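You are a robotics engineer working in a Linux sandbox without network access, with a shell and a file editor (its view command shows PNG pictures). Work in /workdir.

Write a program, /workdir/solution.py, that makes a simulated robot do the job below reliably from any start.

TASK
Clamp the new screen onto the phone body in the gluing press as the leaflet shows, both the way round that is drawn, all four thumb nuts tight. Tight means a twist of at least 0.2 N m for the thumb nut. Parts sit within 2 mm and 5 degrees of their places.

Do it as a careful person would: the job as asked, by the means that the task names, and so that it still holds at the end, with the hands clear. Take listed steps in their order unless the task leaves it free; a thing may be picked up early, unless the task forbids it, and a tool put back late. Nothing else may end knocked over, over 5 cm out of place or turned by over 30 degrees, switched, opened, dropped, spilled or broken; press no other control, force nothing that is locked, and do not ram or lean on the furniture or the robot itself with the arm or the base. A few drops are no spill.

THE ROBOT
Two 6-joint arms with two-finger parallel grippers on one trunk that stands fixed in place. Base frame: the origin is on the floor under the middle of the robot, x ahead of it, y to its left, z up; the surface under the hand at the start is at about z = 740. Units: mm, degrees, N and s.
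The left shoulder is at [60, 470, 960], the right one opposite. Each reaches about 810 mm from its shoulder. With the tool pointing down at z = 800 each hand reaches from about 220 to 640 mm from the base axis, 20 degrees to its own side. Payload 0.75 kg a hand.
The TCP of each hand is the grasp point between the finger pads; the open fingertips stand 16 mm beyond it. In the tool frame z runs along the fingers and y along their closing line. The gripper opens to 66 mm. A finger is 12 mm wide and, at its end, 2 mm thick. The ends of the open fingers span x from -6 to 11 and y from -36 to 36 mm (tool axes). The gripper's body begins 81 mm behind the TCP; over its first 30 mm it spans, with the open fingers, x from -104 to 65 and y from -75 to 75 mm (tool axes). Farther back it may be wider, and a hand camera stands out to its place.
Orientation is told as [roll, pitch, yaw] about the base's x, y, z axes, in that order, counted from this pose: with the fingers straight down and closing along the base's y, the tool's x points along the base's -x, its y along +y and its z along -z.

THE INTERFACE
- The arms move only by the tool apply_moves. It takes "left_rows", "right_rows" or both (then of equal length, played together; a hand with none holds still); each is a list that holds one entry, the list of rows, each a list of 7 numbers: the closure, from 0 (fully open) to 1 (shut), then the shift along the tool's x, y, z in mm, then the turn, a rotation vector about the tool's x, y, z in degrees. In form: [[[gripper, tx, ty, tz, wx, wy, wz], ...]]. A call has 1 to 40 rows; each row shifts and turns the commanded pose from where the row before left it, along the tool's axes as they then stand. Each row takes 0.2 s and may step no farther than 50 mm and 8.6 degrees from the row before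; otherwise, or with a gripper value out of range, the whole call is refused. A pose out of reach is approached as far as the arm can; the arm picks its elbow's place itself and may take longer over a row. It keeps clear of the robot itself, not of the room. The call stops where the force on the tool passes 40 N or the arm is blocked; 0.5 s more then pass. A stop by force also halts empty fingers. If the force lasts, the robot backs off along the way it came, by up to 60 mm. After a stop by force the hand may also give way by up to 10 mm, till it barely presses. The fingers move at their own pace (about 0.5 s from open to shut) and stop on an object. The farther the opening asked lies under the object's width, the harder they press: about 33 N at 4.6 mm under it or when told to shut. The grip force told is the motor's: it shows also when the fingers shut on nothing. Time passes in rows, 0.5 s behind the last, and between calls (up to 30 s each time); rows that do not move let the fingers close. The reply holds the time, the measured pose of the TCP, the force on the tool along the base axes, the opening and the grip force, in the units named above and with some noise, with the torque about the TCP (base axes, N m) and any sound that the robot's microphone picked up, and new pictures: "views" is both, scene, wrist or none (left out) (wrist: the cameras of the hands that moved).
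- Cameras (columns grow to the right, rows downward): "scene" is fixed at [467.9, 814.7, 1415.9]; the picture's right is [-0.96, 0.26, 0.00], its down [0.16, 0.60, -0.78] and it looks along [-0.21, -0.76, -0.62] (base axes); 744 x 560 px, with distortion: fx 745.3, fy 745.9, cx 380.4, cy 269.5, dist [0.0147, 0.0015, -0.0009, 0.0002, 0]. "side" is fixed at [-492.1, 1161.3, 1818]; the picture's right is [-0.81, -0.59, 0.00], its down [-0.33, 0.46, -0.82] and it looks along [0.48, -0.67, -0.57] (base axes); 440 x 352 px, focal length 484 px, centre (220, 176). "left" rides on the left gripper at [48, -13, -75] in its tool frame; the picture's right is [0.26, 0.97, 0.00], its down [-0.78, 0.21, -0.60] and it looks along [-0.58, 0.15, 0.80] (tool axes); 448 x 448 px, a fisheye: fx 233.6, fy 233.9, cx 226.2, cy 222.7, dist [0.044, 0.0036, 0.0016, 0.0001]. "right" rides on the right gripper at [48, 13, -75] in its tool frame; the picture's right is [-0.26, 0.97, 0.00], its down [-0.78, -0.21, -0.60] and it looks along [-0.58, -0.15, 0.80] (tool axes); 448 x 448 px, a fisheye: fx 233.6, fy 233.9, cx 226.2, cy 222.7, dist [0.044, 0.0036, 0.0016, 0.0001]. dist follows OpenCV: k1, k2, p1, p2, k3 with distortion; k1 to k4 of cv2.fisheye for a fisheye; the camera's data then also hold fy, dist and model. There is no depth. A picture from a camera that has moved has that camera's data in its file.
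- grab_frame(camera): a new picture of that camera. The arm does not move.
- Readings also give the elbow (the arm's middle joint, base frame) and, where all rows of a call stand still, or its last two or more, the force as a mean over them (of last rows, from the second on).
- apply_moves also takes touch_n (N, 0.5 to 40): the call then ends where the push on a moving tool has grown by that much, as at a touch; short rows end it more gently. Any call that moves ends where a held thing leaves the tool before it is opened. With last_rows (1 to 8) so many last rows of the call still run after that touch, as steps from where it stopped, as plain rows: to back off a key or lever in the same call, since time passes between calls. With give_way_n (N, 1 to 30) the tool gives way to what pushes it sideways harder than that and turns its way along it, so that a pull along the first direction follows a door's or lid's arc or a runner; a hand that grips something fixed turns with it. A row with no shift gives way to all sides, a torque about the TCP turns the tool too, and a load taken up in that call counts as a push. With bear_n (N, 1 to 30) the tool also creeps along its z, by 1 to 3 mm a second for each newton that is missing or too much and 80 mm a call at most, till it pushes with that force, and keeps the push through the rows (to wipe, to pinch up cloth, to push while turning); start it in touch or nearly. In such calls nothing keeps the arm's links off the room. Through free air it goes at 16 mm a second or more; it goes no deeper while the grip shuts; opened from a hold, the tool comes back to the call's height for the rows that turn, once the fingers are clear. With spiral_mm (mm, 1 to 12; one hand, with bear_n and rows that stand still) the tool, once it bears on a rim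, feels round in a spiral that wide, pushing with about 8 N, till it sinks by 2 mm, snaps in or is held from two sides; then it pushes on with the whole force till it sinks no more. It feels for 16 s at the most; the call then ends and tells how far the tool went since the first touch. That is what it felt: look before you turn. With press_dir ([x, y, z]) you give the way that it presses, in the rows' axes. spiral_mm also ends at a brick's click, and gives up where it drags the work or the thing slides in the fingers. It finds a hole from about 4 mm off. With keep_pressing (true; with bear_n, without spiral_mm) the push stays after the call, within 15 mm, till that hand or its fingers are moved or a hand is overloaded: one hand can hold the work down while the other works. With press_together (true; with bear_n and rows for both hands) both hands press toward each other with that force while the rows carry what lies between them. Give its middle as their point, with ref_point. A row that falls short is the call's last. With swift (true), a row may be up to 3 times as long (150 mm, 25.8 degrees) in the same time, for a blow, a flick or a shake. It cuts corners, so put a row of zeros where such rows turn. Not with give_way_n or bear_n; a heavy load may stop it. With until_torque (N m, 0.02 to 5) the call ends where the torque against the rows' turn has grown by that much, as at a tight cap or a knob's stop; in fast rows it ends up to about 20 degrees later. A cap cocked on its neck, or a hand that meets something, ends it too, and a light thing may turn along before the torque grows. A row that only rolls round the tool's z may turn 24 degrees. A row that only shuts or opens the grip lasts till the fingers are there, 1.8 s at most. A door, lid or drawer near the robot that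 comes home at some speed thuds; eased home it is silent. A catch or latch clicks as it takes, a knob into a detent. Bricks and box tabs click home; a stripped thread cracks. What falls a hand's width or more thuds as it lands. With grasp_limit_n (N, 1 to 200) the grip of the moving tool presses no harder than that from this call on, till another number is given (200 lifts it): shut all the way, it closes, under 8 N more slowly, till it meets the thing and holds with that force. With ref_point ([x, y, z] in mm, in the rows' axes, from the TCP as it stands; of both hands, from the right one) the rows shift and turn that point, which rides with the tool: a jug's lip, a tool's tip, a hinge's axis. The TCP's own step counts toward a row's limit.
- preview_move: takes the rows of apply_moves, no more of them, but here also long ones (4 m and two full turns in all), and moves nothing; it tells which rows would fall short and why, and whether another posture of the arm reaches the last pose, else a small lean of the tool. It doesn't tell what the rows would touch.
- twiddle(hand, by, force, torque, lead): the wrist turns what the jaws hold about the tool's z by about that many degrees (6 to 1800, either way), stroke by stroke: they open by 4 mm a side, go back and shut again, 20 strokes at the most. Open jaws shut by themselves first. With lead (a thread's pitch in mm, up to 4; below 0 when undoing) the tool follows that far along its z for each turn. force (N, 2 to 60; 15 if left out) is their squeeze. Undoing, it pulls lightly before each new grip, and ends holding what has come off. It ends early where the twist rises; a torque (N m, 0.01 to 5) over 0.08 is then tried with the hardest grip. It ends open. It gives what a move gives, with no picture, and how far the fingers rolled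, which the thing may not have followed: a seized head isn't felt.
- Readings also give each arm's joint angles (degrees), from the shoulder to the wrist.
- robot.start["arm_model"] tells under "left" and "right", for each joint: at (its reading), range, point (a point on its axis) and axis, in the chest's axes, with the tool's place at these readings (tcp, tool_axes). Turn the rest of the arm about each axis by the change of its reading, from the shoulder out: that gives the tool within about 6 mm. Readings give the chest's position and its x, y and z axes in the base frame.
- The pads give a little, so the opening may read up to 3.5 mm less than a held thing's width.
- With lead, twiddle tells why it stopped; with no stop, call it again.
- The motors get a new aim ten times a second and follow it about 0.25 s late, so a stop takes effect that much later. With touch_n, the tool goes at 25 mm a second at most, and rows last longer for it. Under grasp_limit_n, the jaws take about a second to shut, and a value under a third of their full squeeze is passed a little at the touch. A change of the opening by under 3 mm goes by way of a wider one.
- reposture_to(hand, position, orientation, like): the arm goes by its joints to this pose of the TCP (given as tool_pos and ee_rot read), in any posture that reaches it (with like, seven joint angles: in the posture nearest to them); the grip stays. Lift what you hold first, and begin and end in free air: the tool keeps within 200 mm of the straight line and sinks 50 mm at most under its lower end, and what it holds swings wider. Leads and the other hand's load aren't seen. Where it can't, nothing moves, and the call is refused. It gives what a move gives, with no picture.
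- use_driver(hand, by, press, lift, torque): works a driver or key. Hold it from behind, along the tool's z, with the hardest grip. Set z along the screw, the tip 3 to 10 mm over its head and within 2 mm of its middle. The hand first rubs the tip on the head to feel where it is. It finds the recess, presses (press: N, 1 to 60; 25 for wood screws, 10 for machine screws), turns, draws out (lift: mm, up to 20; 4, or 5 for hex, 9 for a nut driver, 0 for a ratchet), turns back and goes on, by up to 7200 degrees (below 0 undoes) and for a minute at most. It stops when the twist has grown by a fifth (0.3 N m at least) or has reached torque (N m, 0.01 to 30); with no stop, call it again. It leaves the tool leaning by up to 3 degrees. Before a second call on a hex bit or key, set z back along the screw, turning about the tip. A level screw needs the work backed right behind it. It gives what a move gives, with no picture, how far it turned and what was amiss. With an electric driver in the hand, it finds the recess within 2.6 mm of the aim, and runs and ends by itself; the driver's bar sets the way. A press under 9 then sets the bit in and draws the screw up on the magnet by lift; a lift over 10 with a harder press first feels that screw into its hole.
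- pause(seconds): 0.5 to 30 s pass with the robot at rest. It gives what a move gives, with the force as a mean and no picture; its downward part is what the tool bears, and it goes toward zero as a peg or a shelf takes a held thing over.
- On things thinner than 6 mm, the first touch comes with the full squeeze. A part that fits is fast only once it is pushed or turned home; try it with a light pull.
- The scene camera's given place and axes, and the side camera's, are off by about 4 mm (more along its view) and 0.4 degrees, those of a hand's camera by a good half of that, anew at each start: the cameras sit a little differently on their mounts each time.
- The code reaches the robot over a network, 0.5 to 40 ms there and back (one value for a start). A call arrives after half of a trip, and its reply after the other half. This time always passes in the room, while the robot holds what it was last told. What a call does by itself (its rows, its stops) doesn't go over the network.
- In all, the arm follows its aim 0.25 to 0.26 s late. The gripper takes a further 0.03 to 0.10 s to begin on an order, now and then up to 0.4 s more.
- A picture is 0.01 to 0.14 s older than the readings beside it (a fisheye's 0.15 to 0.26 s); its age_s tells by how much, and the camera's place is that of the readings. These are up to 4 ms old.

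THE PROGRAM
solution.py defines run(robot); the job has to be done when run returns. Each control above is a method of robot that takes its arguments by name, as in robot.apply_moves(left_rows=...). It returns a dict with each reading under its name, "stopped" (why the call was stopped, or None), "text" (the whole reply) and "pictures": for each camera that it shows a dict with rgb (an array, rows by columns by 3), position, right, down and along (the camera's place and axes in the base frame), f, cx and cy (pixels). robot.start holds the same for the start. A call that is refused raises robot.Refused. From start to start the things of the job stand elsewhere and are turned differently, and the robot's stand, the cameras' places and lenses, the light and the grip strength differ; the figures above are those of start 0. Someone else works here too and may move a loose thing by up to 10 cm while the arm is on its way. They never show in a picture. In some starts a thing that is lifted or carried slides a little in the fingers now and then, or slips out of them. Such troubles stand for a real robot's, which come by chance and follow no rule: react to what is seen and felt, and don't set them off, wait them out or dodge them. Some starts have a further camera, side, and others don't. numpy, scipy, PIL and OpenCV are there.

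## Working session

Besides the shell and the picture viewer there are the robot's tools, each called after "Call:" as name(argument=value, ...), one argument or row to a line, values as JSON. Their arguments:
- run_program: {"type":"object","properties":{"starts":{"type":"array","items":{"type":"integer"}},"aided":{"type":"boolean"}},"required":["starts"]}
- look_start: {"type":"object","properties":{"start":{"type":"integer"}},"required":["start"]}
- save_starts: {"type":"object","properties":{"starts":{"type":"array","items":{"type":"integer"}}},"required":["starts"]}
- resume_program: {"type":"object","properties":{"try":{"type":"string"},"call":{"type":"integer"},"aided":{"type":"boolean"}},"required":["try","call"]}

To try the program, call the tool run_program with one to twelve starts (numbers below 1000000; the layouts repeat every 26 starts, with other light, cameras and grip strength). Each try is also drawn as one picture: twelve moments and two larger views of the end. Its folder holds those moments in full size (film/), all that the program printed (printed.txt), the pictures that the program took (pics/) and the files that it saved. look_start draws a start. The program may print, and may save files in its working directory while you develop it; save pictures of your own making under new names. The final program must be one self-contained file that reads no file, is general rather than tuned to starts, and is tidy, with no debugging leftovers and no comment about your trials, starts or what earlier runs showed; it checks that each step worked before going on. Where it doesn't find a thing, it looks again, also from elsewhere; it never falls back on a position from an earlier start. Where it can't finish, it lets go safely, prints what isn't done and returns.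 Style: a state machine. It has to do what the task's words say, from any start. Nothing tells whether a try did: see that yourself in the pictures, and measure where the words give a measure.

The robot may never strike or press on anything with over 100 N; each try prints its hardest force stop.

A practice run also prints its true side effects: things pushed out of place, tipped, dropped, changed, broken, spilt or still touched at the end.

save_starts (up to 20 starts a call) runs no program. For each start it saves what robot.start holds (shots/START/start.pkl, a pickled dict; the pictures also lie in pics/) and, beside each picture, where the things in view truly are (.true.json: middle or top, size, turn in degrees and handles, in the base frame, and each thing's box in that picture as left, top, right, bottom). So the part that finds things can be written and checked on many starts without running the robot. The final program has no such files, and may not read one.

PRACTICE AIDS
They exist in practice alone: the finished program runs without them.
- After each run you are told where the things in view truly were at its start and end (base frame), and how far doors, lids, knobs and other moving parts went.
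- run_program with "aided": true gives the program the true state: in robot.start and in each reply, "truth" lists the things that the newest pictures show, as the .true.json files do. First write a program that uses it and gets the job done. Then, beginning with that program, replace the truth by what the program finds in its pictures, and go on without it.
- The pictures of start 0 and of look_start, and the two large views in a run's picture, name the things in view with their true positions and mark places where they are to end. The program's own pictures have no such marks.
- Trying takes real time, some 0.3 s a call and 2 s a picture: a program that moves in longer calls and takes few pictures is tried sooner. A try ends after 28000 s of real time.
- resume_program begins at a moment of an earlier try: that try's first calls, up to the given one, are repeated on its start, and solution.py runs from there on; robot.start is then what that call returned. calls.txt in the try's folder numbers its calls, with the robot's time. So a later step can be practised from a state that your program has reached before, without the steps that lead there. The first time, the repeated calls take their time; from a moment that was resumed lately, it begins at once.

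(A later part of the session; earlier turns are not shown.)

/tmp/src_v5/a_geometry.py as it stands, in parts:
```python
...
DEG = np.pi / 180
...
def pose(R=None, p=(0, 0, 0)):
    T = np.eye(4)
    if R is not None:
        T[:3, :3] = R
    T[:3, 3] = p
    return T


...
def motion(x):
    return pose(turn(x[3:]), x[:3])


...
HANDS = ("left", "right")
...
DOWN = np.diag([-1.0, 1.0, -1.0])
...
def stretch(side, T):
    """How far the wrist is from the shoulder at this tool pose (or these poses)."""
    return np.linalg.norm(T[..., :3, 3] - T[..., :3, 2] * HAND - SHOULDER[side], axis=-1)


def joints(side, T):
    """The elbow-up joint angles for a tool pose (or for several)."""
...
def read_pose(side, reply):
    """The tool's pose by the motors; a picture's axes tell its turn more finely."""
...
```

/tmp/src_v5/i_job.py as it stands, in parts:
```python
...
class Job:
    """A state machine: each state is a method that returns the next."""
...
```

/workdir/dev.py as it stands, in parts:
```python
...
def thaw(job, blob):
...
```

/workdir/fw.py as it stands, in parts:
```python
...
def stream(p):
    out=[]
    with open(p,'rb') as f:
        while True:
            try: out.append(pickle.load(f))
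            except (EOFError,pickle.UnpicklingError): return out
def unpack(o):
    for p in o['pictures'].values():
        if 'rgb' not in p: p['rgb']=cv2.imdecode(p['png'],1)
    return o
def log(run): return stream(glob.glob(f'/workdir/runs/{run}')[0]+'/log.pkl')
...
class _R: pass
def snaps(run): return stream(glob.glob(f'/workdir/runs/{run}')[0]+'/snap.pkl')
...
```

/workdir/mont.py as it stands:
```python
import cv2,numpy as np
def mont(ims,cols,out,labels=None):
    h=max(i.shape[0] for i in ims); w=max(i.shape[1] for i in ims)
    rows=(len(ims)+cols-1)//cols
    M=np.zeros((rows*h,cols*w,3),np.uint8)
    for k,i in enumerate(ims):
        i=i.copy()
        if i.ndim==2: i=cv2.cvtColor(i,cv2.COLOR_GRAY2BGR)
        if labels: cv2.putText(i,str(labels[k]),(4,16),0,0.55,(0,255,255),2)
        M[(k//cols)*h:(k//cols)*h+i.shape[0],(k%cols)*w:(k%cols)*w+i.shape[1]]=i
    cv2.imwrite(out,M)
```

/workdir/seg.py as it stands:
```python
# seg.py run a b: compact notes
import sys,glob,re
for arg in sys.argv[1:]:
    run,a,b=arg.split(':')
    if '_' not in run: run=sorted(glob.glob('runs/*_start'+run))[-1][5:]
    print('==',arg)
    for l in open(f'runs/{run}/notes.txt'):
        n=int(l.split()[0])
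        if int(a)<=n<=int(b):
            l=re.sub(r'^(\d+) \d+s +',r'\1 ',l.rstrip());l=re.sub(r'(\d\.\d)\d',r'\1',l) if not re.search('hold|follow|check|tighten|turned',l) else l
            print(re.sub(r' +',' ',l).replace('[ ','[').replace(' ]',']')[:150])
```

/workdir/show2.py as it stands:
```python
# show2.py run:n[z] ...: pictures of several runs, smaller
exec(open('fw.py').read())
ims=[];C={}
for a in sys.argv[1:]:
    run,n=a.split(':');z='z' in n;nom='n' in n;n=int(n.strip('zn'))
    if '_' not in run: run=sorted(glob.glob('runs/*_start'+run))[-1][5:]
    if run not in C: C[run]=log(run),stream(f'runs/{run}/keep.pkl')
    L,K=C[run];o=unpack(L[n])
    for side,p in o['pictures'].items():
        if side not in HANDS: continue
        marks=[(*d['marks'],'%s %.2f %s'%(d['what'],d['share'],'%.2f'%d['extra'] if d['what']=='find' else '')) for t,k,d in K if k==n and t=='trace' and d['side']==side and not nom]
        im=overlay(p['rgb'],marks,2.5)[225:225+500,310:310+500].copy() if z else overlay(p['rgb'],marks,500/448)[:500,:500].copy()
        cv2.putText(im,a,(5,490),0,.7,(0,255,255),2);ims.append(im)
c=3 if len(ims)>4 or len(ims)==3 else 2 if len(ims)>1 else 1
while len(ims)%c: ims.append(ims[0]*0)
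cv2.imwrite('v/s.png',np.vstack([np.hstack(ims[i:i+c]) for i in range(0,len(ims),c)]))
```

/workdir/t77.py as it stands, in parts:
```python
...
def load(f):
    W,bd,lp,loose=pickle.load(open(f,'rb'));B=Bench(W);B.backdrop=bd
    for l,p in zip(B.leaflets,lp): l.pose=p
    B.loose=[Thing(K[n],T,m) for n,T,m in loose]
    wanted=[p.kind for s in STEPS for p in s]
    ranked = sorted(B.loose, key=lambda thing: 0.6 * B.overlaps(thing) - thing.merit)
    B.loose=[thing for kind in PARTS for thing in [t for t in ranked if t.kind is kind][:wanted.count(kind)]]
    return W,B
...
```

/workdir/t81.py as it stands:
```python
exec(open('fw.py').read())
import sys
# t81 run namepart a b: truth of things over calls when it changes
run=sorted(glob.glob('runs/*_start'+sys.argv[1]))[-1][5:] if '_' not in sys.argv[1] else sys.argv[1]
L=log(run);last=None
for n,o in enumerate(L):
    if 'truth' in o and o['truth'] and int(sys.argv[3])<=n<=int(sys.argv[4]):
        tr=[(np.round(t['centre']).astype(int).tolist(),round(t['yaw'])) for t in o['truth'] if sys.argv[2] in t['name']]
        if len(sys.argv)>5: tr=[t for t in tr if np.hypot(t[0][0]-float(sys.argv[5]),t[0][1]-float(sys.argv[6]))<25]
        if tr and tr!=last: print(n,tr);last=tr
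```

```bash
cd /workdir && cat > t82.py <<'E'
exec(open('fw.py').read())
rows=[]
for d in sorted(glob.glob('runs/01[789]_*')):
    L=stream(d+'/log.pkl')
    for n,o in enumerate(L):
        for s in HANDS:
            if s+'_joint angles' in o and 'call' in o and s+'_rows' in str(o['call'])[:200]:
                q=o[s+'_joint angles'];f=o[s+'_contact_force']
                rows.append((d[5:],n,s,q[1],q[3],np.hypot(*f[:2]),o[s+'_tool_pos'][2]))
pickle.dump(rows,open('/tmp/q.pkl','wb'))
A=np.array([r[3:] for r in rows]);print(len(A))
for lo in range(54,70,1):
    k=(A[:,0]>=lo)&(A[:,0]<lo+1)
    if k.any(): print('q2',lo,k.sum(),'q3 min %.0f'%A[k,1].min(),'F med %.1f p90 %.1f max %.1f'%(np.median(A[k,2]),np.percentile(A[k,2],90),A[k,2].max()), len({r[0] for r,kk in zip(rows,k) if kk}))
for lo in range(22,50,2):
    k=(A[:,1]>=lo)&(A[:,1]<lo+2)
    if k.any(): print('q3',lo,k.sum(),'q2 max %.0f'%A[k,0].max(),'F med %.1f p90 %.1f max %.1f'%(np.median(A[k,2]),np.percentile(A[k,2],90),A[k,2].max()), len({r[0] for r,kk in zip(rows,k) if kk}))
E
python t82.py; python - <<'E'
exec(open('/workdir/fw.py').read())
L=log('019_start15');print(str(L[263]['call'])[:700]);print(L[291]['text'][:400]); print([l for l in L[291]['text'].split('\n') if 'reach' in l])
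E
```

```text
15395
q2 54 295 q3 min 30 F med 2.8 p90 7.4 max 10.7 23
q2 55 355 q3 min 28 F med 2.7 p90 7.4 max 11.6 24
q2 56 359 q3 min 27 F med 3.0 p90 7.9 max 19.9 21
q2 57 357 q3 min 29 F med 2.9 p90 7.6 max 11.6 23
q2 58 507 q3 min 28 F med 3.1 p90 8.1 max 13.0 23
q2 59 410 q3 min 31 F med 3.8 p90 8.1 max 17.8 22
q2 60 427 q3 min 32 F med 3.3 p90 8.0 max 19.8 24
q2 61 570 q3 min 27 F med 3.6 p90 8.4 max 13.5 23
q2 62 821 q3 min 25 F med 4.8 p90 8.9 max 19.3 24
q2 63 1022 q3 min 24 F med 4.8 p90 9.1 max 18.4 23
q2 64 674 q3 min 22 F med 5.2 p90 9.1 max 17.7 23
q2 65 505 q3 min 23 F med 4.7 p90 9.0 max 31.9 23
q2 66 317 q3 min 22 F med 4.5 p90 9.7 max 29.2 20
q2 67 181 q3 min 21 F med 4.8 p90 9.6 max 19.7 19
q2 68 95 q3 min 23 F med 4.0 p90 8.7 max 11.3 14
q2 69 62 q3 min 22 F med 4.8 p90 8.8 max 20.0 11
q3 22 13 q2 max 70 F med 3.9 p90 6.5 max 7.7 4
q3 24 43 q2 max 70 F med 7.1 p90 19.3 max 31.9 10
q3 26 170 q2 max 71 F med 5.6 p90 10.7 max 29.2 18
q3 28 289 q2 max 71 F med 6.0 p90 9.3 max 25.4 23
q3 30 471 q2 max 71 F med 5.7 p90 9.6 max 22.1 24
q3 32 772 q2 max 70 F med 5.2 p90 9.4 max 19.7 22
q3 34 727 q2 max 70 F med 5.3 p90 9.4 max 17.5 22
q3 36 632 q2 max 70 F med 4.2 p90 8.7 max 18.4 23
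q3 38 684 q2 max 69 F med 4.2 p90 8.6 max 19.8 23
q3 40 616 q2 max 67 F med 3.5 p90 8.0 max 17.8 24
q3 42 650 q2 max 66 F med 3.8 p90 8.0 max 13.0 24
q3 44 519 q2 max 64 F med 3.1 p90 7.5 max 11.0 22
q3 46 311 q2 max 63 F med 3.4 p90 7.8 max 13.4 20
q3 48 229 q2 max 61 F med 3.1 p90 7.3 max 19.9 20
('apply_moves', {'left_rows': [[[1.0, 3.8259495009903617, 4.0655211080547815, 5.568493899351893, -0.025219367166601277, -0.2711948960824848, -0.07277764226084923], [1.0, 1.0930475005624203, 2.19146139674649, 5.09051738556559, 0.03327335195108862, -0.32408670813134655, 0.08765877402299345], [1.0, -5.684341886080802e-14, 0.0, -1.1368683772161603e-13, 1.0174864278193335e-16, -2.647086001734244e-15, -1.1479714273026727e-16]]], 'views': 'wrist'})
clock: 473.8
left_tool_pos: [504.7, -31.8, 808.9]
left_ee_rot: [4.3, -25.9, -90.3]
left_contact_force: [-12.4, 11.8, 5.3]
left_moment: [0.04, 0.0, -0.02]
left_opening: 57.0
left_gripper_force: 23.0
left_joint angles: [44.0, 67.0, 0.0, 29.5, 17.2, 62.9, -50.5]
left_elbow: [277.4, 260.1, 1023.6]
left hand out of reach, approached as far as the arm can: row 2 (row 2: joint 2 at its end (1 is at the s
['left hand out of reach, approached as far as the arm can: row 2 (row 2: joint 2 at its end (1 is at the shoulder); short by 3.0 mm and 0.0 degrees)']
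```

```bash
cd /workdir && cat > t83.py <<'E'
exec(open('fw.py').read())
rows=[]
for d in sorted(glob.glob('runs/01[789]_*')):
    L=stream(d+'/log.pkl');C={s:None for s in HANDS}
    for n,o in enumerate(L):
        if 'call' not in o: continue
        name,kw=o['call']
        if name=='reposture_to':
            C[kw['hand']]=pose(Rotation.from_euler('xyz',kw['orientation'],degrees=True).as_matrix()@DOWN,kw['position'])
        if name!='apply_moves': continue
        for s in HANDS:
            if s+'_rows' in kw and C[s] is not None:
                for r in kw[s+'_rows'][0]: C[s]=C[s]@motion(np.r_[r[1:4],np.array(r[4:])*DEG])
                if o['stopped'] or 'out of reach' in o['text']: C[s]=None;continue
                R=read_pose(s,o);qc,qr=joints(s,C[s])/DEG,joints(s,R)/DEG
                rows.append((d[5:],n,s,stretch(s,C[s]),qc[1],qc[2],qc[1]-qr[1],qc[2]-qr[2],qc[3],qc[4],qc[5]))
pickle.dump(rows,open('/tmp/q.pkl','wb'))
A=np.array([r[3:] for r in rows]);bad=np.abs(A[:,4]+.3)>2
for lo in range(584,608,2):
    k=(A[:,0]>=lo)&(A[:,0]<lo+2)
    if k.any(): print('stretch',lo,k.sum(),'q3 %.0f'%np.median(A[k,2]),'bad',(bad&k).sum(),len({r[0] for r,kk in zip(rows,k&bad) if kk}),'of',len({r[0] for r,kk in zip(rows,k) if kk}))
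for lo in range(58,73,1):
    k=(A[:,1]>=lo)&(A[:,1]<lo+1)
    if k.any(): print('q2c',lo,k.sum(),'bad',(bad&k).sum(),len({r[0] for r,kk in zip(rows,k&bad) if kk}),'of',len({r[0] for r,kk in zip(rows,k) if kk}))
import collections
print(collections.Counter((r[0],r[2]) for r,b in zip(rows,bad) if b and r[3]>585).most_common(12))
for r in rows:
    if r[0]=='019_start15' and (194<=r[1]<=202 or 262<=r[1]<=268): print(r[1],np.round(r[3:],1))
E
python t83.py
```

```text
stretch 584 410 q3 41 bad 2 2 of 24
stretch 586 552 q3 40 bad 27 6 of 24
stretch 588 530 q3 38 bad 6 5 of 23
stretch 590 525 q3 37 bad 9 6 of 22
stretch 592 577 q3 35 bad 36 10 of 22
stretch 594 765 q3 33 bad 45 11 of 22
stretch 596 594 q3 31 bad 142 16 of 22
stretch 598 440 q3 29 bad 96 18 of 24
stretch 600 138 q3 26 bad 28 9 of 15
stretch 602 61 q3 23 bad 42 4 of 4
q2c 58 414 bad 15 6 of 24
q2c 59 444 bad 16 10 of 24
q2c 60 523 bad 12 7 of 24
q2c 61 756 bad 34 9 of 24
q2c 62 949 bad 54 10 of 24
q2c 63 756 bad 135 12 of 23
q2c 64 548 bad 40 9 of 23
q2c 65 318 bad 29 10 of 23
q2c 66 174 bad 14 6 of 20
q2c 67 109 bad 6 5 of 16
q2c 68 60 bad 4 3 of 12
q2c 69 32 bad 5 2 of 10
q2c 70 27 bad 11 6 of 9
q2c 71 31 bad 31 3 of 3
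q2c 72 7 bad 7 2 of 2
[(('019_start25', 'right'), 87), (('019_start17', 'right'), 67), (('018_start5', 'left'), 30), (('018_start5', 'right'), 30), (('019_start15', 'left'), 30), (('019_start10', 'right'), 23), (('018_start2', 'left'), 19), (('019_start23', 'left'), 17), (('019_start24', 'right'), 13), (('018_start16', 'right'), 11), (('019_start23', 'right'), 11), (('018_start7', 'left'), 10)]
194 [ 597.5   65.5   30.2   -0.9    0.3  -15.9   65.4 -130.6]
195 [ 596.5   66.2   31.4   -0.9   -1.3  -16.3   62.8 -129.7]
196 [ 597.8   63.7   29.9   -1.6   -2.3  -15.9   64.4 -130.3]
197 [ 597.7   66.1   30.1   -0.1   -1.6  -15.9   63.3 -129.9]
198 [ 597.7   66.1   30.1   -0.8   -1.   -16.    62.6 -129.7]
199 [ 597.7   66.9   30.1   -0.4   -0.2  -16.    62.6 -129.7]
200 [ 597.7   67.3   30.1   -0.3   -1.1  -16.    62.6 -129.7]
201 [ 597.7   67.5   30.1    0.3    0.   -16.    62.6 -129.7]
202 [ 597.7   67.5   30.1    0.6   -2.8  -15.8   65.6 -129.4]
262 [598.4  65.8  29.3   0.1  -1.8 -16.   66.3  48.6]
263 [601.   68.8  25.8   2.7  -2.5 -16.6  66.6  49.3]
264 [601.   68.8  25.8   2.7  -0.7 -17.   64.8  50. ]
265 [601.   68.8  25.8   2.2  -2.5 -16.9  65.8  49.7]
266 [601.   68.8  25.8   2.3  -1.1 -17.   64.9  50. ]
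267 [601.   69.   25.8   2.8  -1.7 -17.   64.9  50. ]
```

```bash
cd /workdir && cat src/d_world.py | head -110; cat > t84.py <<'E'
exec(open('fw.py').read())
rows=pickle.load(open('/tmp/q.pkl','rb'))
for d in sorted(glob.glob('runs/01[89]_*')):
    run=d[5:];r=_R();r.start=unpack(stream(d+'/log.pkl')[0]);J=Job(r);S=snaps(run);thaw(J,S[len(S)//2][2])
    out=run
    for s in HANDS:
        A=np.array([r[3:] for r in rows if r[0]==run and r[2]==s]);q2=A[:,1]-A[:,3];hi=A[:,1]>63
        out+=' | %s e2 %.1f e3 %.1f max q2 read %.1f cmd %.1f'%(s[0],J.world.error[s][1]/DEG,J.world.error[s][2]/DEG,q2.max(),A[:,1].max())
        out+=' lag2 hi %.1f'%(np.percentile(A[hi,3],90) if hi.any() else 0)
    print(out)
E
python t84.py
```

```text
# ---------------------------------------------------------------- where things are

class World:
    """A Kalman filter over each arm's errors, the press's pose, and the pose of the one thing in question.

    An arm's error is an offset in each joint, and a small wander of the tool that fades as the arm moves.
    """
    OFFSETS = np.array([0.7, 0.7, 0.7, 2.2, 2.2, 2.2]) * DEG
    WANDER = spread(0.8, 0.8, 0.8, 0.35, 0.35, 0.35)
    SLOT = {"left": slice(0, 12), "right": slice(12, 24), "press": slice(24, 30), "thing": slice(30, 36)}

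    def __init__(self):
        self.mount = {side: nominal_mount(side) for side in HANDS}
        self.error = {side: np.zeros(12) for side in HANDS}
        self.last = {side: None for side in HANDS}
        self.pose = {"press": np.eye(4), "thing": np.eye(4)}
        self.cov = np.zeros((36, 36))
        for side in HANDS:
            k = self.SLOT[side].start
            self.cov[k:k + 6, k:k + 6] = np.diag(self.OFFSETS ** 2)
            self.cov[k + 6:k + 12, k + 6:k + 12] = self.WANDER

    def true(self, side, read):
        """Where the tool is when the motors read this pose."""
        return forward(side, joints(side, read) + self.error[side][:6])[0] @ motion(self.error[side][6:])

    def reading(self, side, T):
        """The joint angles that the motors read when the tool is at T."""
        return joints(side, T @ inv(motion(self.error[side][6:]))) - self.error[side][:6]

    def camera(self, view):
        return self.true(view.side, view.read) @ self.mount[view.side]

    def calibrate(self, view):
        """Find how the camera sits on its mount from the fingers' outline."""
        fit = view.fit(finger_outline(view.opening), inv(nominal_mount(view.side)), spread(2, 2, 2.5, 0.15, 0.15, 0.15),
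                       reaches=(12, 8, 5, 3, 2, 2))
        if fit.share > 0.6:
            self.mount[view.side] = inv(fit.X)
        return fit.share > 0.6

    def travel(self, side, read):
        """Let the tool's wander fade over the way that the arm has gone."""
        if self.last[side] is not None:
            step = motion_of(inv(self.last[side]) @ read)
            keep = np.exp(-np.linalg.norm(step[:3]) / 500 - np.linalg.norm(step[3:]) / 1.5 - 0.01)
            k = slice(self.SLOT[side].start + 6, self.SLOT[side].stop)
            self.error[side][6:] *= keep
            self.cov[k] *= keep
            self.cov[:, k] *= keep
            self.cov[k, k] += (1 - keep ** 2) * self.WANDER
        self.last[side] = read

    def suppose(self, slot, T, cov):
        k = self.SLOT[slot]
        self.pose[slot] = T
        self.cov[k] = self.cov[:, k] = 0
        self.cov[k, k] = cov

    def respin(self, slot, angle):
        """Turn the frame of a round thing about its own axis."""
        k, A = self.SLOT[slot], adjoint(pose(rz(-angle)))
        self.pose[slot] = self.pose[slot] @ pose(rz(angle))
        self.cov[k] = A @ self.cov[k]
        self.cov[:, k] = self.cov[:, k] @ A.T

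    def doubt(self, slot, cov):
        self.cov[self.SLOT[slot], self.SLOT[slot]] += cov

    def expect(self, view, slot):
        """A thing's pose in the camera's frame, its covariance, and its derivative by the state."""
        side = view.side
        tool = self.true(side, view.read)
        back = -adjoint(inv(self.pose[slot]) @ tool)
        H = np.zeros((6, 36))
        H[:, self.SLOT[side]] = np.hstack([back @ forward(side, joints(side, view.read))[1], back])
        H[:, self.SLOT[slot]] = np.eye(6)
        X = inv(tool @ self.mount[side]) @ self.pose[slot]
        return X, H @ self.cov @ H.T + spread(0.1, 0.1, 0.15, 0.04, 0.04, 0.04), H

    def absorb(self, view, slot, fit):
        X0, S, H = self.expect(view, slot)
        Si = np.linalg.inv(S)
        gain = self.cov @ H.T @ Si
        change = gain @ motion_of(inv(X0) @ fit.X)
        self.cov = self.cov - gain @ (S - np.linalg.inv(fit.info + Si)) @ gain.T
        self.cov = (self.cov + self.cov.T) / 2
        for side in HANDS:
            self.error[side] = self.error[side] + change[self.SLOT[side]]
        for name in self.pose:
            self.pose[name] = self.pose[name] @ motion(change[self.SLOT[name]])
018_start0 | l e2 0.5 e3 -1.2 max q2 read 69.6 cmd 68.9 lag2 hi 0.2 | r e2 0.0 e3 -0.0 max q2 read 66.2 cmd 67.0 lag2 hi 1.0
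018_start1 | l e2 -0.2 e3 0.0 max q2 read 55.7 cmd 54.9 lag2 hi 0.0 | r e2 -0.1 e3 -0.0 max q2 read 66.6 cmd 65.9 lag2 hi -0.7
018_start12 | l e2 -0.7 e3 0.5 max q2 read 68.9 cmd 68.1 lag2 hi -0.5 | r e2 0.2 e3 -0.2 max q2 read 64.0 cmd 63.9 lag2 hi -0.0
018_start16 | l e2 -0.1 e3 -0.2 max q2 read 63.3 cmd 63.2 lag2 hi -0.0 | r e2 0.0 e3 -0.5 max q2 read 70.3 cmd 70.3 lag2 hi 0.6
018_start2 | l e2 0.0 e3 0.1 max q2 read 68.8 cmd 67.5 lag2 hi -0.5 | r e2 -0.2 e3 0.1 max q2 read 68.0 cmd 67.6 lag2 hi 0.3
018_start20 | l e2 -0.2 e3 0.2 max q2 read 70.5 cmd 70.8 lag2 hi -0.1 | r e2 0.1 e3 -0.1 max q2 read 64.3 cmd 64.8 lag2 hi 0.4
018_start24 | l e2 -0.5 e3 0.2 max q2 read 65.1 cmd 64.8 lag2 hi -0.2 | r e2 -0.1 e3 -0.5 max q2 read 65.5 cmd 66.5 lag2 hi 1.0
018_start3 | l e2 0.0 e3 -0.1 max q2 read 63.6 cmd 63.3 lag2 hi -0.2 | r e2 -0.1 e3 -0.1 max q2 read 65.8 cmd 65.5 lag2 hi 0.4
018_start4 | l e2 -0.0 e3 -0.1 max q2 read 66.9 cmd 67.1 lag2 hi 0.1 | r e2 -0.2 e3 0.1 max q2 read 65.1 cmd 65.0 lag2 hi -0.0
018_start5 | l e2 0.4 e3 -1.0 max q2 read 68.0 cmd 67.1 lag2 hi -0.2 | r e2 0.1 e3 -0.1 max q2 read 69.1 cmd 69.7 lag2 hi 0.2
018_start7 | l e2 -0.0 e3 -0.2 max q2 read 69.0 cmd 69.1 lag2 hi 0.3 | r e2 0.6 e3 -0.5 max q2 read 70.2 cmd 70.5 lag2 hi 0.3
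018_start9 | l e2 -0.2 e3 0.1 max q2 read 69.8 cmd 69.2 lag2 hi 0.1 | r e2 0.4 e3 -0.4 max q2 read 56.7 cmd 55.1 lag2 hi 0.0
019_start10 | l e2 -0.1 e3 -0.0 max q2 read 68.3 cmd 67.2 lag2 hi -0.1 | r e2 -0.2 e3 0.2 max q2 read 71.2 cmd 72.6 lag2 hi 1.5
019_start11 | l e2 -0.3 e3 0.3 max q2 read 67.5 cmd 67.1 lag2 hi 0.6 | r e2 -0.2 e3 -0.1 max q2 read 65.8 cmd 65.9 lag2 hi 0.1
019_start14 | l e2 0.0 e3 -0.4 max q2 read 70.5 cmd 70.6 lag2 hi 0.1 | r e2 0.2 e3 -0.7 max q2 read 67.0 cmd 66.6 lag2 hi -0.0
019_start15 | l e2 0.1 e3 -0.5 max q2 read 68.0 cmd 72.5 lag2 hi 5.3 | r e2 -0.1 e3 -0.1 max q2 read 63.1 cmd 62.9 lag2 hi 0.0
019_start17 | l e2 -0.2 e3 -0.0 max q2 read 71.1 cmd 71.2 lag2 hi 0.1 | r e2 0.3 e3 0.2 max q2 read 68.6 cmd 68.8 lag2 hi 0.6
019_start18 | l e2 -0.3 e3 0.3 max q2 read 66.9 cmd 66.8 lag2 hi 0.1 | r e2 -0.1 e3 -0.3 max q2 read 67.6 cmd 66.4 lag2 hi 0.2
019_start19 | l e2 -0.1 e3 -0.3 max q2 read 70.7 cmd 70.7 lag2 hi 0.7 | r e2 0.3 e3 -1.5 max q2 read 65.3 cmd 65.3 lag2 hi 0.6
019_start22 | l e2 0.2 e3 -0.3 max q2 read 54.7 cmd 53.8 lag2 hi 0.0 | r e2 0.0 e3 -0.2 max q2 read 62.8 cmd 62.7 lag2 hi 0.0
019_start23 | l e2 0.1 e3 -0.3 max q2 read 67.1 cmd 66.3 lag2 hi 0.1 | r e2 -0.0 e3 0.1 max q2 read 69.9 cmd 70.6 lag2 hi 0.4
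019_start24 | l e2 -0.4 e3 0.0 max q2 read 66.4 cmd 66.0 lag2 hi 0.2 | r e2 -0.0 e3 -0.5 max q2 read 70.9 cmd 69.7 lag2 hi -0.2
019_start25 | l e2 -0.1 e3 -0.5 max q2 read 67.6 cmd 66.8 lag2 hi -0.1 | r e2 0.1 e3 -0.4 max q2 read 66.1 cmd 65.7 lag2 hi 0.8
019_start6 | l e2 -0.4 e3 0.4 max q2 read 66.2 cmd 66.0 lag2 hi -0.2 | r e2 -0.1 e3 -0.2 max q2 read 67.7 cmd 67.3 lag2 hi 0.4
```

```bash
cd /workdir && ls runs/019_start15/film; python - <<'E'
exec(open('/workdir/fw.py').read())
L=log('019_start15')
for n in list(range(132,145))+list(range(262,292,1)): o=L[n];q=o['left_joint angles'];print(n,o['clock'],o['left_tool_pos'],q[1],q[3],q[5],o['left_contact_force'],o['left_moment'],[l for l in o['text'].split('\n') if 'sound' in l or 'mic' in l or 'block' in l])
E
```

```text
00_0s.png
01_37s.png
02_95s.png
03_118s.png
04_149s.png
05_207s.png
06_256s.png
07_361s.png
08_450s.png
09_556s.png
10_790s.png
11_859s.png
132 265.7 [498.8, -14.2, 810.8] 64.0 34.1 65.1 [0.7, -1.2, 1.4] [0.09, 0.02, -0.04] []
133 267.9 [499.8, -16.8, 795.2] 66.4 32.4 64.4 [2.3, -1.1, 1.3] [0.09, 0.02, -0.01] []
134 269.9 [499.1, -15.9, 789.1] 66.5 33.4 63.4 [1.3, -2.4, -0.2] [-0.02, -0.01, 0.02] []
135 270.8 [498.9, -15.5, 784.5] 66.7 33.9 62.7 [4.8, -3.9, 2.3] [0.22, 0.03, -0.13] []
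136 271.8 [500.4, -15.7, 775.4] 67.6 33.8 61.7 [-6.5, 6.1, 4.8] [0.03, -0.14, 0.05] []
137 272.7 [500.6, -15.8, 775.3] 67.7 33.7 61.7 [-6.4, 5.7, 5.7] [0.12, -0.1, 0.01] []
138 273.6 [501.0, -17.5, 784.2] 67.5 32.5 62.8 [-14.2, 13.6, 2.6] [0.05, 0.03, -0.05] []
139 274.6 [501.2, -17.8, 780.7] 67.7 32.7 62.3 [-4.7, 6.4, 5.5] [-0.08, 0.03, -0.17] []
140 275.5 [501.1, -17.5, 782.6] 67.5 32.7 62.6 [-12.5, 12.8, 3.3] [-0.09, -0.05, -0.03] []
141 276.4 [501.7, -18.1, 783.5] 67.6 32.3 62.7 [-7.7, 7.3, 8.1] [-0.04, 0.14, -0.05] []
142 279.0 [498.9, -15.5, 778.7] 67.6 33.1 62.9 [-8.0, 5.9, 2.4] [-0.11, -0.22, 0.24] []
143 279.7 [499.1, -15.6, 778.9] 67.7 32.9 63.0 [-8.9, 9.5, 3.7] [-0.03, 0.02, 0.0] []
144 280.6 [499.5, -15.7, 775.1] 67.8 33.3 62.2 [1.5, -1.6, 14.2] [0.22, -0.32, 0.06] []
262 441.7 [495.5, -25.4, 810.0] 66.0 30.6 65.7 [0.7, -0.3, 0.9] [0.05, 0.13, -0.04] []
263 443.0 [504.6, -30.3, 824.5] 66.4 27.6 65.9 [-15.3, 14.3, 4.3] [0.01, -0.1, 0.06] []
264 444.2 [510.4, -35.6, 837.0] 66.2 26.2 65.1 [-13.3, 12.3, 5.6] [0.05, 0.03, -0.05] []
265 445.1 [506.2, -31.5, 821.0] 66.6 28.1 64.6 [-11.1, 10.3, 2.2] [-0.05, -0.06, 0.01] []
266 446.1 [509.1, -35.0, 830.3] 66.5 26.8 64.6 [-7.7, 7.2, 4.2] [0.09, 0.01, 0.0] []
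267 447.0 [509.0, -35.8, 830.7] 66.3 27.2 64.2 [-16.0, 15.0, 4.9] [-0.04, -0.04, 0.04] []Traceback (most recent call last):
  File "<stdin>", line 3, in <module>
KeyError: 'left_joint angles'
```

View /workdir/runs/019_start15/film/08_450s.png

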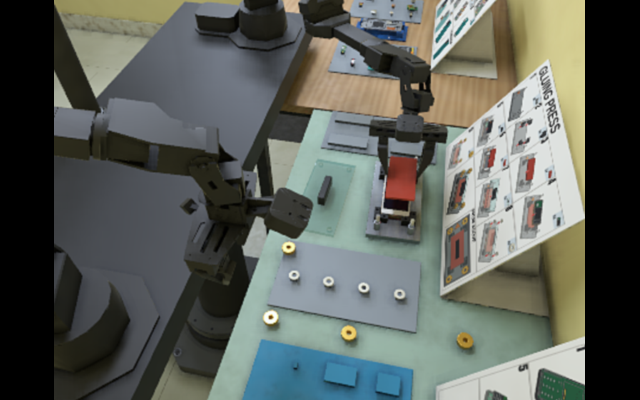

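```bash
cd /workdir && python seg.py 15:338:368 | grep -v 'STATE\|find' | cut -c1-130; python show2.py 15:341 15:344z 15:350 15:351 15:357 15:367
```

```text
== 15:338:368
338 hold silicone pad 0.71 96 [0.24 0.01 0.08 0.02 -0.38 0.08]
338 follow press 0.66 234 [0.06 -0.08 0.27 -0.04 0.02 0.09]
338 seated [-0.6 0.4 -1.1 0.4 -0.0 0.1]
341 follow press 0.69 344 [0.44 0.37 0.73 -0.02 -0.17 -0.22]
341 check silicone pad 0.82 115 [2.18 2.81 -0.11 0.7 0.25 0.25]
342 follow press 0.39 187 [4.64 6.27 0.16 0.03 -0.02 0.16]
342 follow press 0.39 187 [-0.02 0.01 0.09 0.01 -0.02 0.]
342 check silicone pad 0.84 114 [1.35 0.11 5.06 0.73 -0.42 0.01]
343 follow press 0.19 79 [-16.6 -12.84 0.01 -0.03 0.01 0.21]
343 follow press 0.19 79 [-16.6 -12.84 0.01 -0.03 0.01 0.21]
343 check silicone pad 0.00 0 [0. 0. 0. 0. 0. 0.]
344 follow press 0.78 298 [-4.43 -5.19 -1. -0.63 0.37 0.28]
344 in place? [0. 0.]
344 follow press 0.79 297 [-0.06 -0.15 0.16 -0.03 -0.09 -0.04]
344 check silicone pad 0.81 95 [0.45 0.9 3.78 0.57 -0.17 -0.12]
344 plan silicone pad [498.5 -25.1 772.2] right cost 2.0 lean 14 width 58 place [0. 0.]
346 found off by [-1.8 1.0 -1.4] lean 0
346 plan silicone pad [496.6 -24.1 770.8] right cost 2.1 lean 14 width 58 place [0. 0.]
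347 follow silicone pad 0.38 59 [-1.62 1.18 0.19 -0.19 0.07 -0.23]
347 TROUBLE the silicone pad is not where it was
349 plan silicone pad [496.6 -24.1 770.8] right cost 2.7 lean 14 width 58 place [0. 0.]
350 found off by [-0.2 0.7 -0.2] lean 0
350 plan silicone pad [496.4 -23.4 770.5] right cost 2.7 lean 14 width 58 place [0. 0.]
351 follow silicone pad 0.81 122 [-0.06 0.24 -1.41 -0.59 0.13 0.59]
352 aim 0 [0.6 3.5 0. 0.7 -0.6 0.3] height 7.2
353 aim 1 [0.8 1.3 0. 0.2 -0.1 0.0] height 1.3
354 aim 2 [0.4 0.3 0. 0.0 -0.0 -0.0] height 4.1
354 lower: left 4.1 pushed 0.0 [-0.6 -0.5]
355 lower: left -1.1 pushed 0.0 [-0.1 0.3]
356 gripped 57.3 [0.3 0.1 1.0 0.1 -0.0 0.0]
357 hold silicone pad 0.80 106 [-0.04 -0.31 1.75 -0.19 0.62 -0.61]
357 overhang 2.1
358 hold silicone pad 0.80 106 [-0.05 -0.07 0.21 -0.29 0.15 0.03]
358 follow press 0.62 196 [-3.37 -2.97 0.27 0.17 -0.25 0.24]
359 hold silicone pad 0.77 103 [-0.02 0.05 -0.05 -0.3 -0.15 -0.16]
359 follow press 0.59 205 [-0.64 0.41 0.27 0.06 0. 0.01]
359 aim 0 [1.9 3.4 0. 0.5 -0.6 0.0] height 10.2
360 aim 1 [0.0 -0.2 0. -0.3 0.1 0.2] height 7.2
360 lower: left 7.3 pushed 0.0 [-1.8 -1.6]
361 lower: left 4.1 pushed 0.0 [-0.1 -0.6]
362 lower: left 2.6 pushed 2.0 [-0.5 -1.1]
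363 lower: left -0.3 pushed 0.0 [0.4 -0.2]
364 hold silicone pad 0.71 94 [-0.23 -0.05 0.13 -0.16 -0.15 0.01]
364 follow press 0.51 188 [-0.02 -0.05 -0.02 -0. -0.05 0.]
364 seated [0.3 0.0 -0.4 -0.3 0.2 -0.0]
367 follow press 0.60 315 [0.95 -0.62 0.32 0.09 0.04 -0.02]
367 check silicone pad 0.71 106 [-1.21 1.1 0.1 -0.35 -0.25 0.01]
367 plan pressure plate [331.5 -39.4 739.4] right cost 2.4 lean 14 width 15 place [0. 0.]
368 found off by [6.0 1.2 0.9] lean 0
368 plan pressure plate [337.5 -38.2 740.3] right cost 2.4 lean 14 width 15 place [0. 0.]
```

View /workdir/v/s.png

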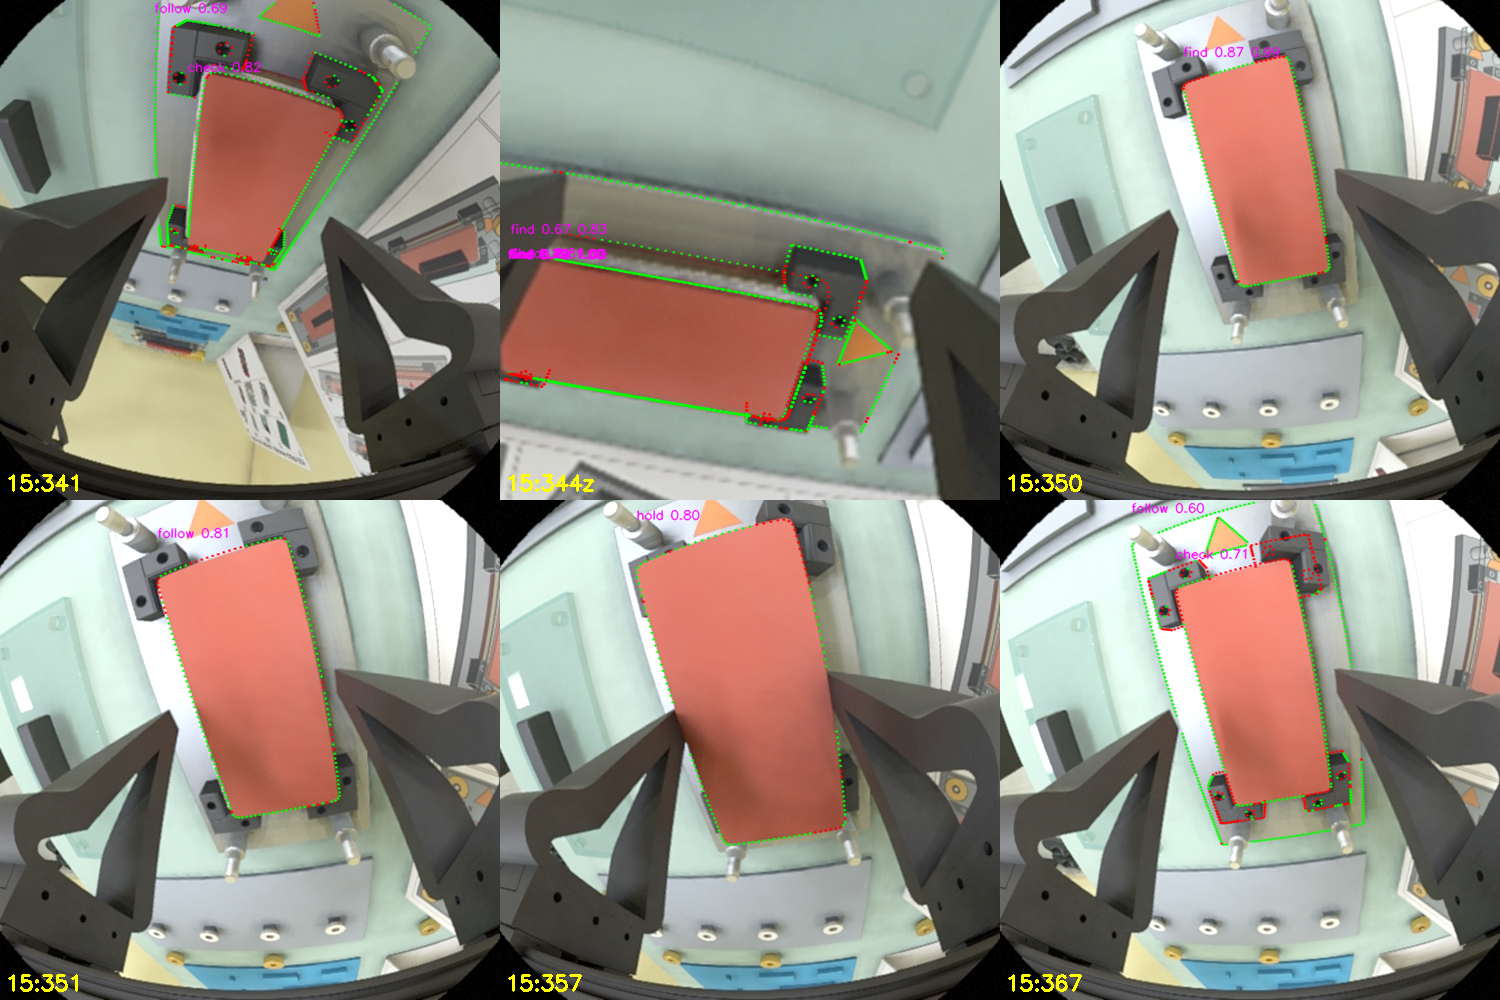

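```bash
cd /workdir && python t81.py 15 pad 336 368 498 -24;python t81.py 15 screen 336 368; python t81.py 15 base 336 368; python t80.py 019 | cut -c1-200; cat t80.py
```

```text
336 [([500, -22, 774], 92), ([500, -24, 756], -88)]
337 [([500, -23, 774], 92), ([500, -24, 756], -88)]
339 [([502, -24, 780], 92), ([500, -24, 756], -88)]
340 [([502, -25, 773], 92), ([500, -24, 756], -88)]
356 [([501, -23, 774], 91), ([500, -24, 756], -88)]
357 [([500, -24, 794], 92), ([500, -24, 756], -88)]
358 [([502, -28, 796], 91), ([500, -24, 756], -88)]
359 [([501, -24, 784], 92), ([500, -24, 756], -88)]
360 [([502, -21, 780], 91), ([500, -24, 756], -88)]
361 [([500, -22, 777], 92), ([500, -24, 756], -88)]
362 [([501, -22, 776], 92), ([500, -24, 756], -88)]
363 [([499, -23, 773], 92), ([500, -24, 756], -88)]
365 [([500, -22, 775], 92), ([500, -24, 756], -88)]
366 [([501, -22, 772], 92), ([500, -24, 756], -88)]
336 [([500, -24, 768], -88)]
337 [([500, -25, 768], -88)]
339 [([500, -24, 768], -88)]
356 [([501, -23, 770], -88)]
357 [([500, -24, 790], -88)]
358 [([502, -28, 792], -89)]
359 [([501, -24, 779], -88)]
360 [([502, -21, 776], -88)]
361 [([500, -22, 773], -88)]
362 [([501, -21, 772], -88)]
363 [([499, -22, 769], -88)]
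365 [([500, -22, 771], -88)]
366 [([500, -22, 768], -88)]
336 [([500, -23, 767], -88)]
019_11 S@182 L0 ov3.5 miss(0.2 -0.6 -3.0|0.1) chk1.00(0.4 -0.2 0.5|0.5)  P@205 L0 ov-1.1 miss(-0.3 -0.0 1.1|0.2) chk0.77(-1.2 0.4 -0.4|0.6)
019_14 S@247 L33 ov2.4 miss(-0.1 0.3 -2.2|0.3) chk0.96(0.4 -0.1 0.8|-0.4)  P@269 L33 ov-0.1 miss(-0.4 0.9 0.4|-0.1) chk0.72(-0.3 1.4 1.0|0.2)
019_15 P@338 L21 ov0.9 miss(-0.6 0.4 -1.1|0.2) chk0.82(2.2 2.8 -0.1|0.2)  P@364 L14 ov2.2 miss(0.3 0.1 -0.5|-0.0) chk0.71(-1.2 1.1 0.1|0.0)
019_17 S@231 L7 ov1.4 miss(0.9 -0.1 -1.3|-0.1) chk1.00(-0.5 -0.6 0.5|0.2)  P@286 L7 ov2.0 miss(0.1 -0.4 -0.3|-0.3) chk0.76(0.1 0.2 -0.9|0.1)
019_18 S@226 L14 ov4.0 miss(-0.5 0.8 -4.5|0.0) chk0.97(0.8 -0.0 0.2|0.1)  P@286 L14 ov0.9 miss(0.0 -0.4 -3.1|-0.1) chk0.70(-1.3 -0.8 -0.8|0.3)
019_19 S@232 L0 ov3.0 miss(0.8 -0.3 -3.2|-0.2) chk0.99(-0.1 -0.9 0.3|0.4)  P@261 L7 ov1.0 miss(-0.7 -0.3 -0.9|-0.1) chk0.77(-0.4 0.8 -0.2|0.2)
019_23 S@208 L0 ov2.7 miss(-0.5 -0.4 -6.1|0.0) chk1.00(-0.2 -0.1 0.5|-0.1)  P@246 L0 ov1.0 miss(0.3 -1.1 -0.9|-0.1) chk0.67(-1.2 -0.5 -0.1|-0.0)
019_24 S@172 L0 ov2.7 miss(-0.6 -0.5 -3.0|-0.3) chk0.99(-0.3 0.1 0.6|0.6)  P@195 L7 ov-0.2 miss(-0.9 -0.4 0.4|0.3) chk0.70(0.2 -0.2 -0.5|-0.9)
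019_25 S@207 L7 ov1.8 miss(-0.4 -0.4 -2.5|0.1) chk0.86(0.1 0.5 -0.1|-0.2)  P@241 L14 ov1.1 miss(0.4 0.3 -0.4|-0.5) chk0.79(0.1 -0.0 -0.1|0.5)
019_6 S@221 L21 ov4.6 miss(-0.2 1.2 -4.9|-0.5) chk0.94(1.1 0.2 -0.1|0.1)  P@250 L21 ov2.2 miss(-0.5 -0.1 -0.3|-0.6) chk0.76(-1.5 0.6 -0.7|1.0)
import glob,re,sys
num=lambda s:[float(x) for x in re.findall(r'-?\d+\.?\d*',s)]
for f in sorted(glob.glob('runs/%s*/notes.txt'%sys.argv[1])):
    Ls=open(f).read().split('\n');seen=False;out=[];ov=0
    for i,l in enumerate(Ls):
        if 'plan screen' in l: seen=True
        if 'plan pressure' in l: break
        if seen and ' plan ' in l: lean=re.search(r'lean (\d+)',l).group(1)
        if seen and 'overhang' in l: ov=num(l.split('overhang')[1])[0]
        if seen and 'seated' in l:
            m=num(l.split('seated')[1]);c=[x for x in Ls[i:i+5] if '  check' in x]
            if c:
                v=num(re.split('screen|pad',c[0])[1]);out.append('%s@%s L%s ov%.1f miss(%.1f %.1f %.1f|%.1f) chk%.2f(%.1f %.1f %.1f|%.1f)'%('S' if 'screen' in c[0] else 'P',l.split()[0],lean,ov,m[0],m[1],m[2],m[5],v[0],v[2],v[3],v[4],v[7]))
    if out: print(f[5:-10].replace('start',''),'  '.join(out[-2:]))
```

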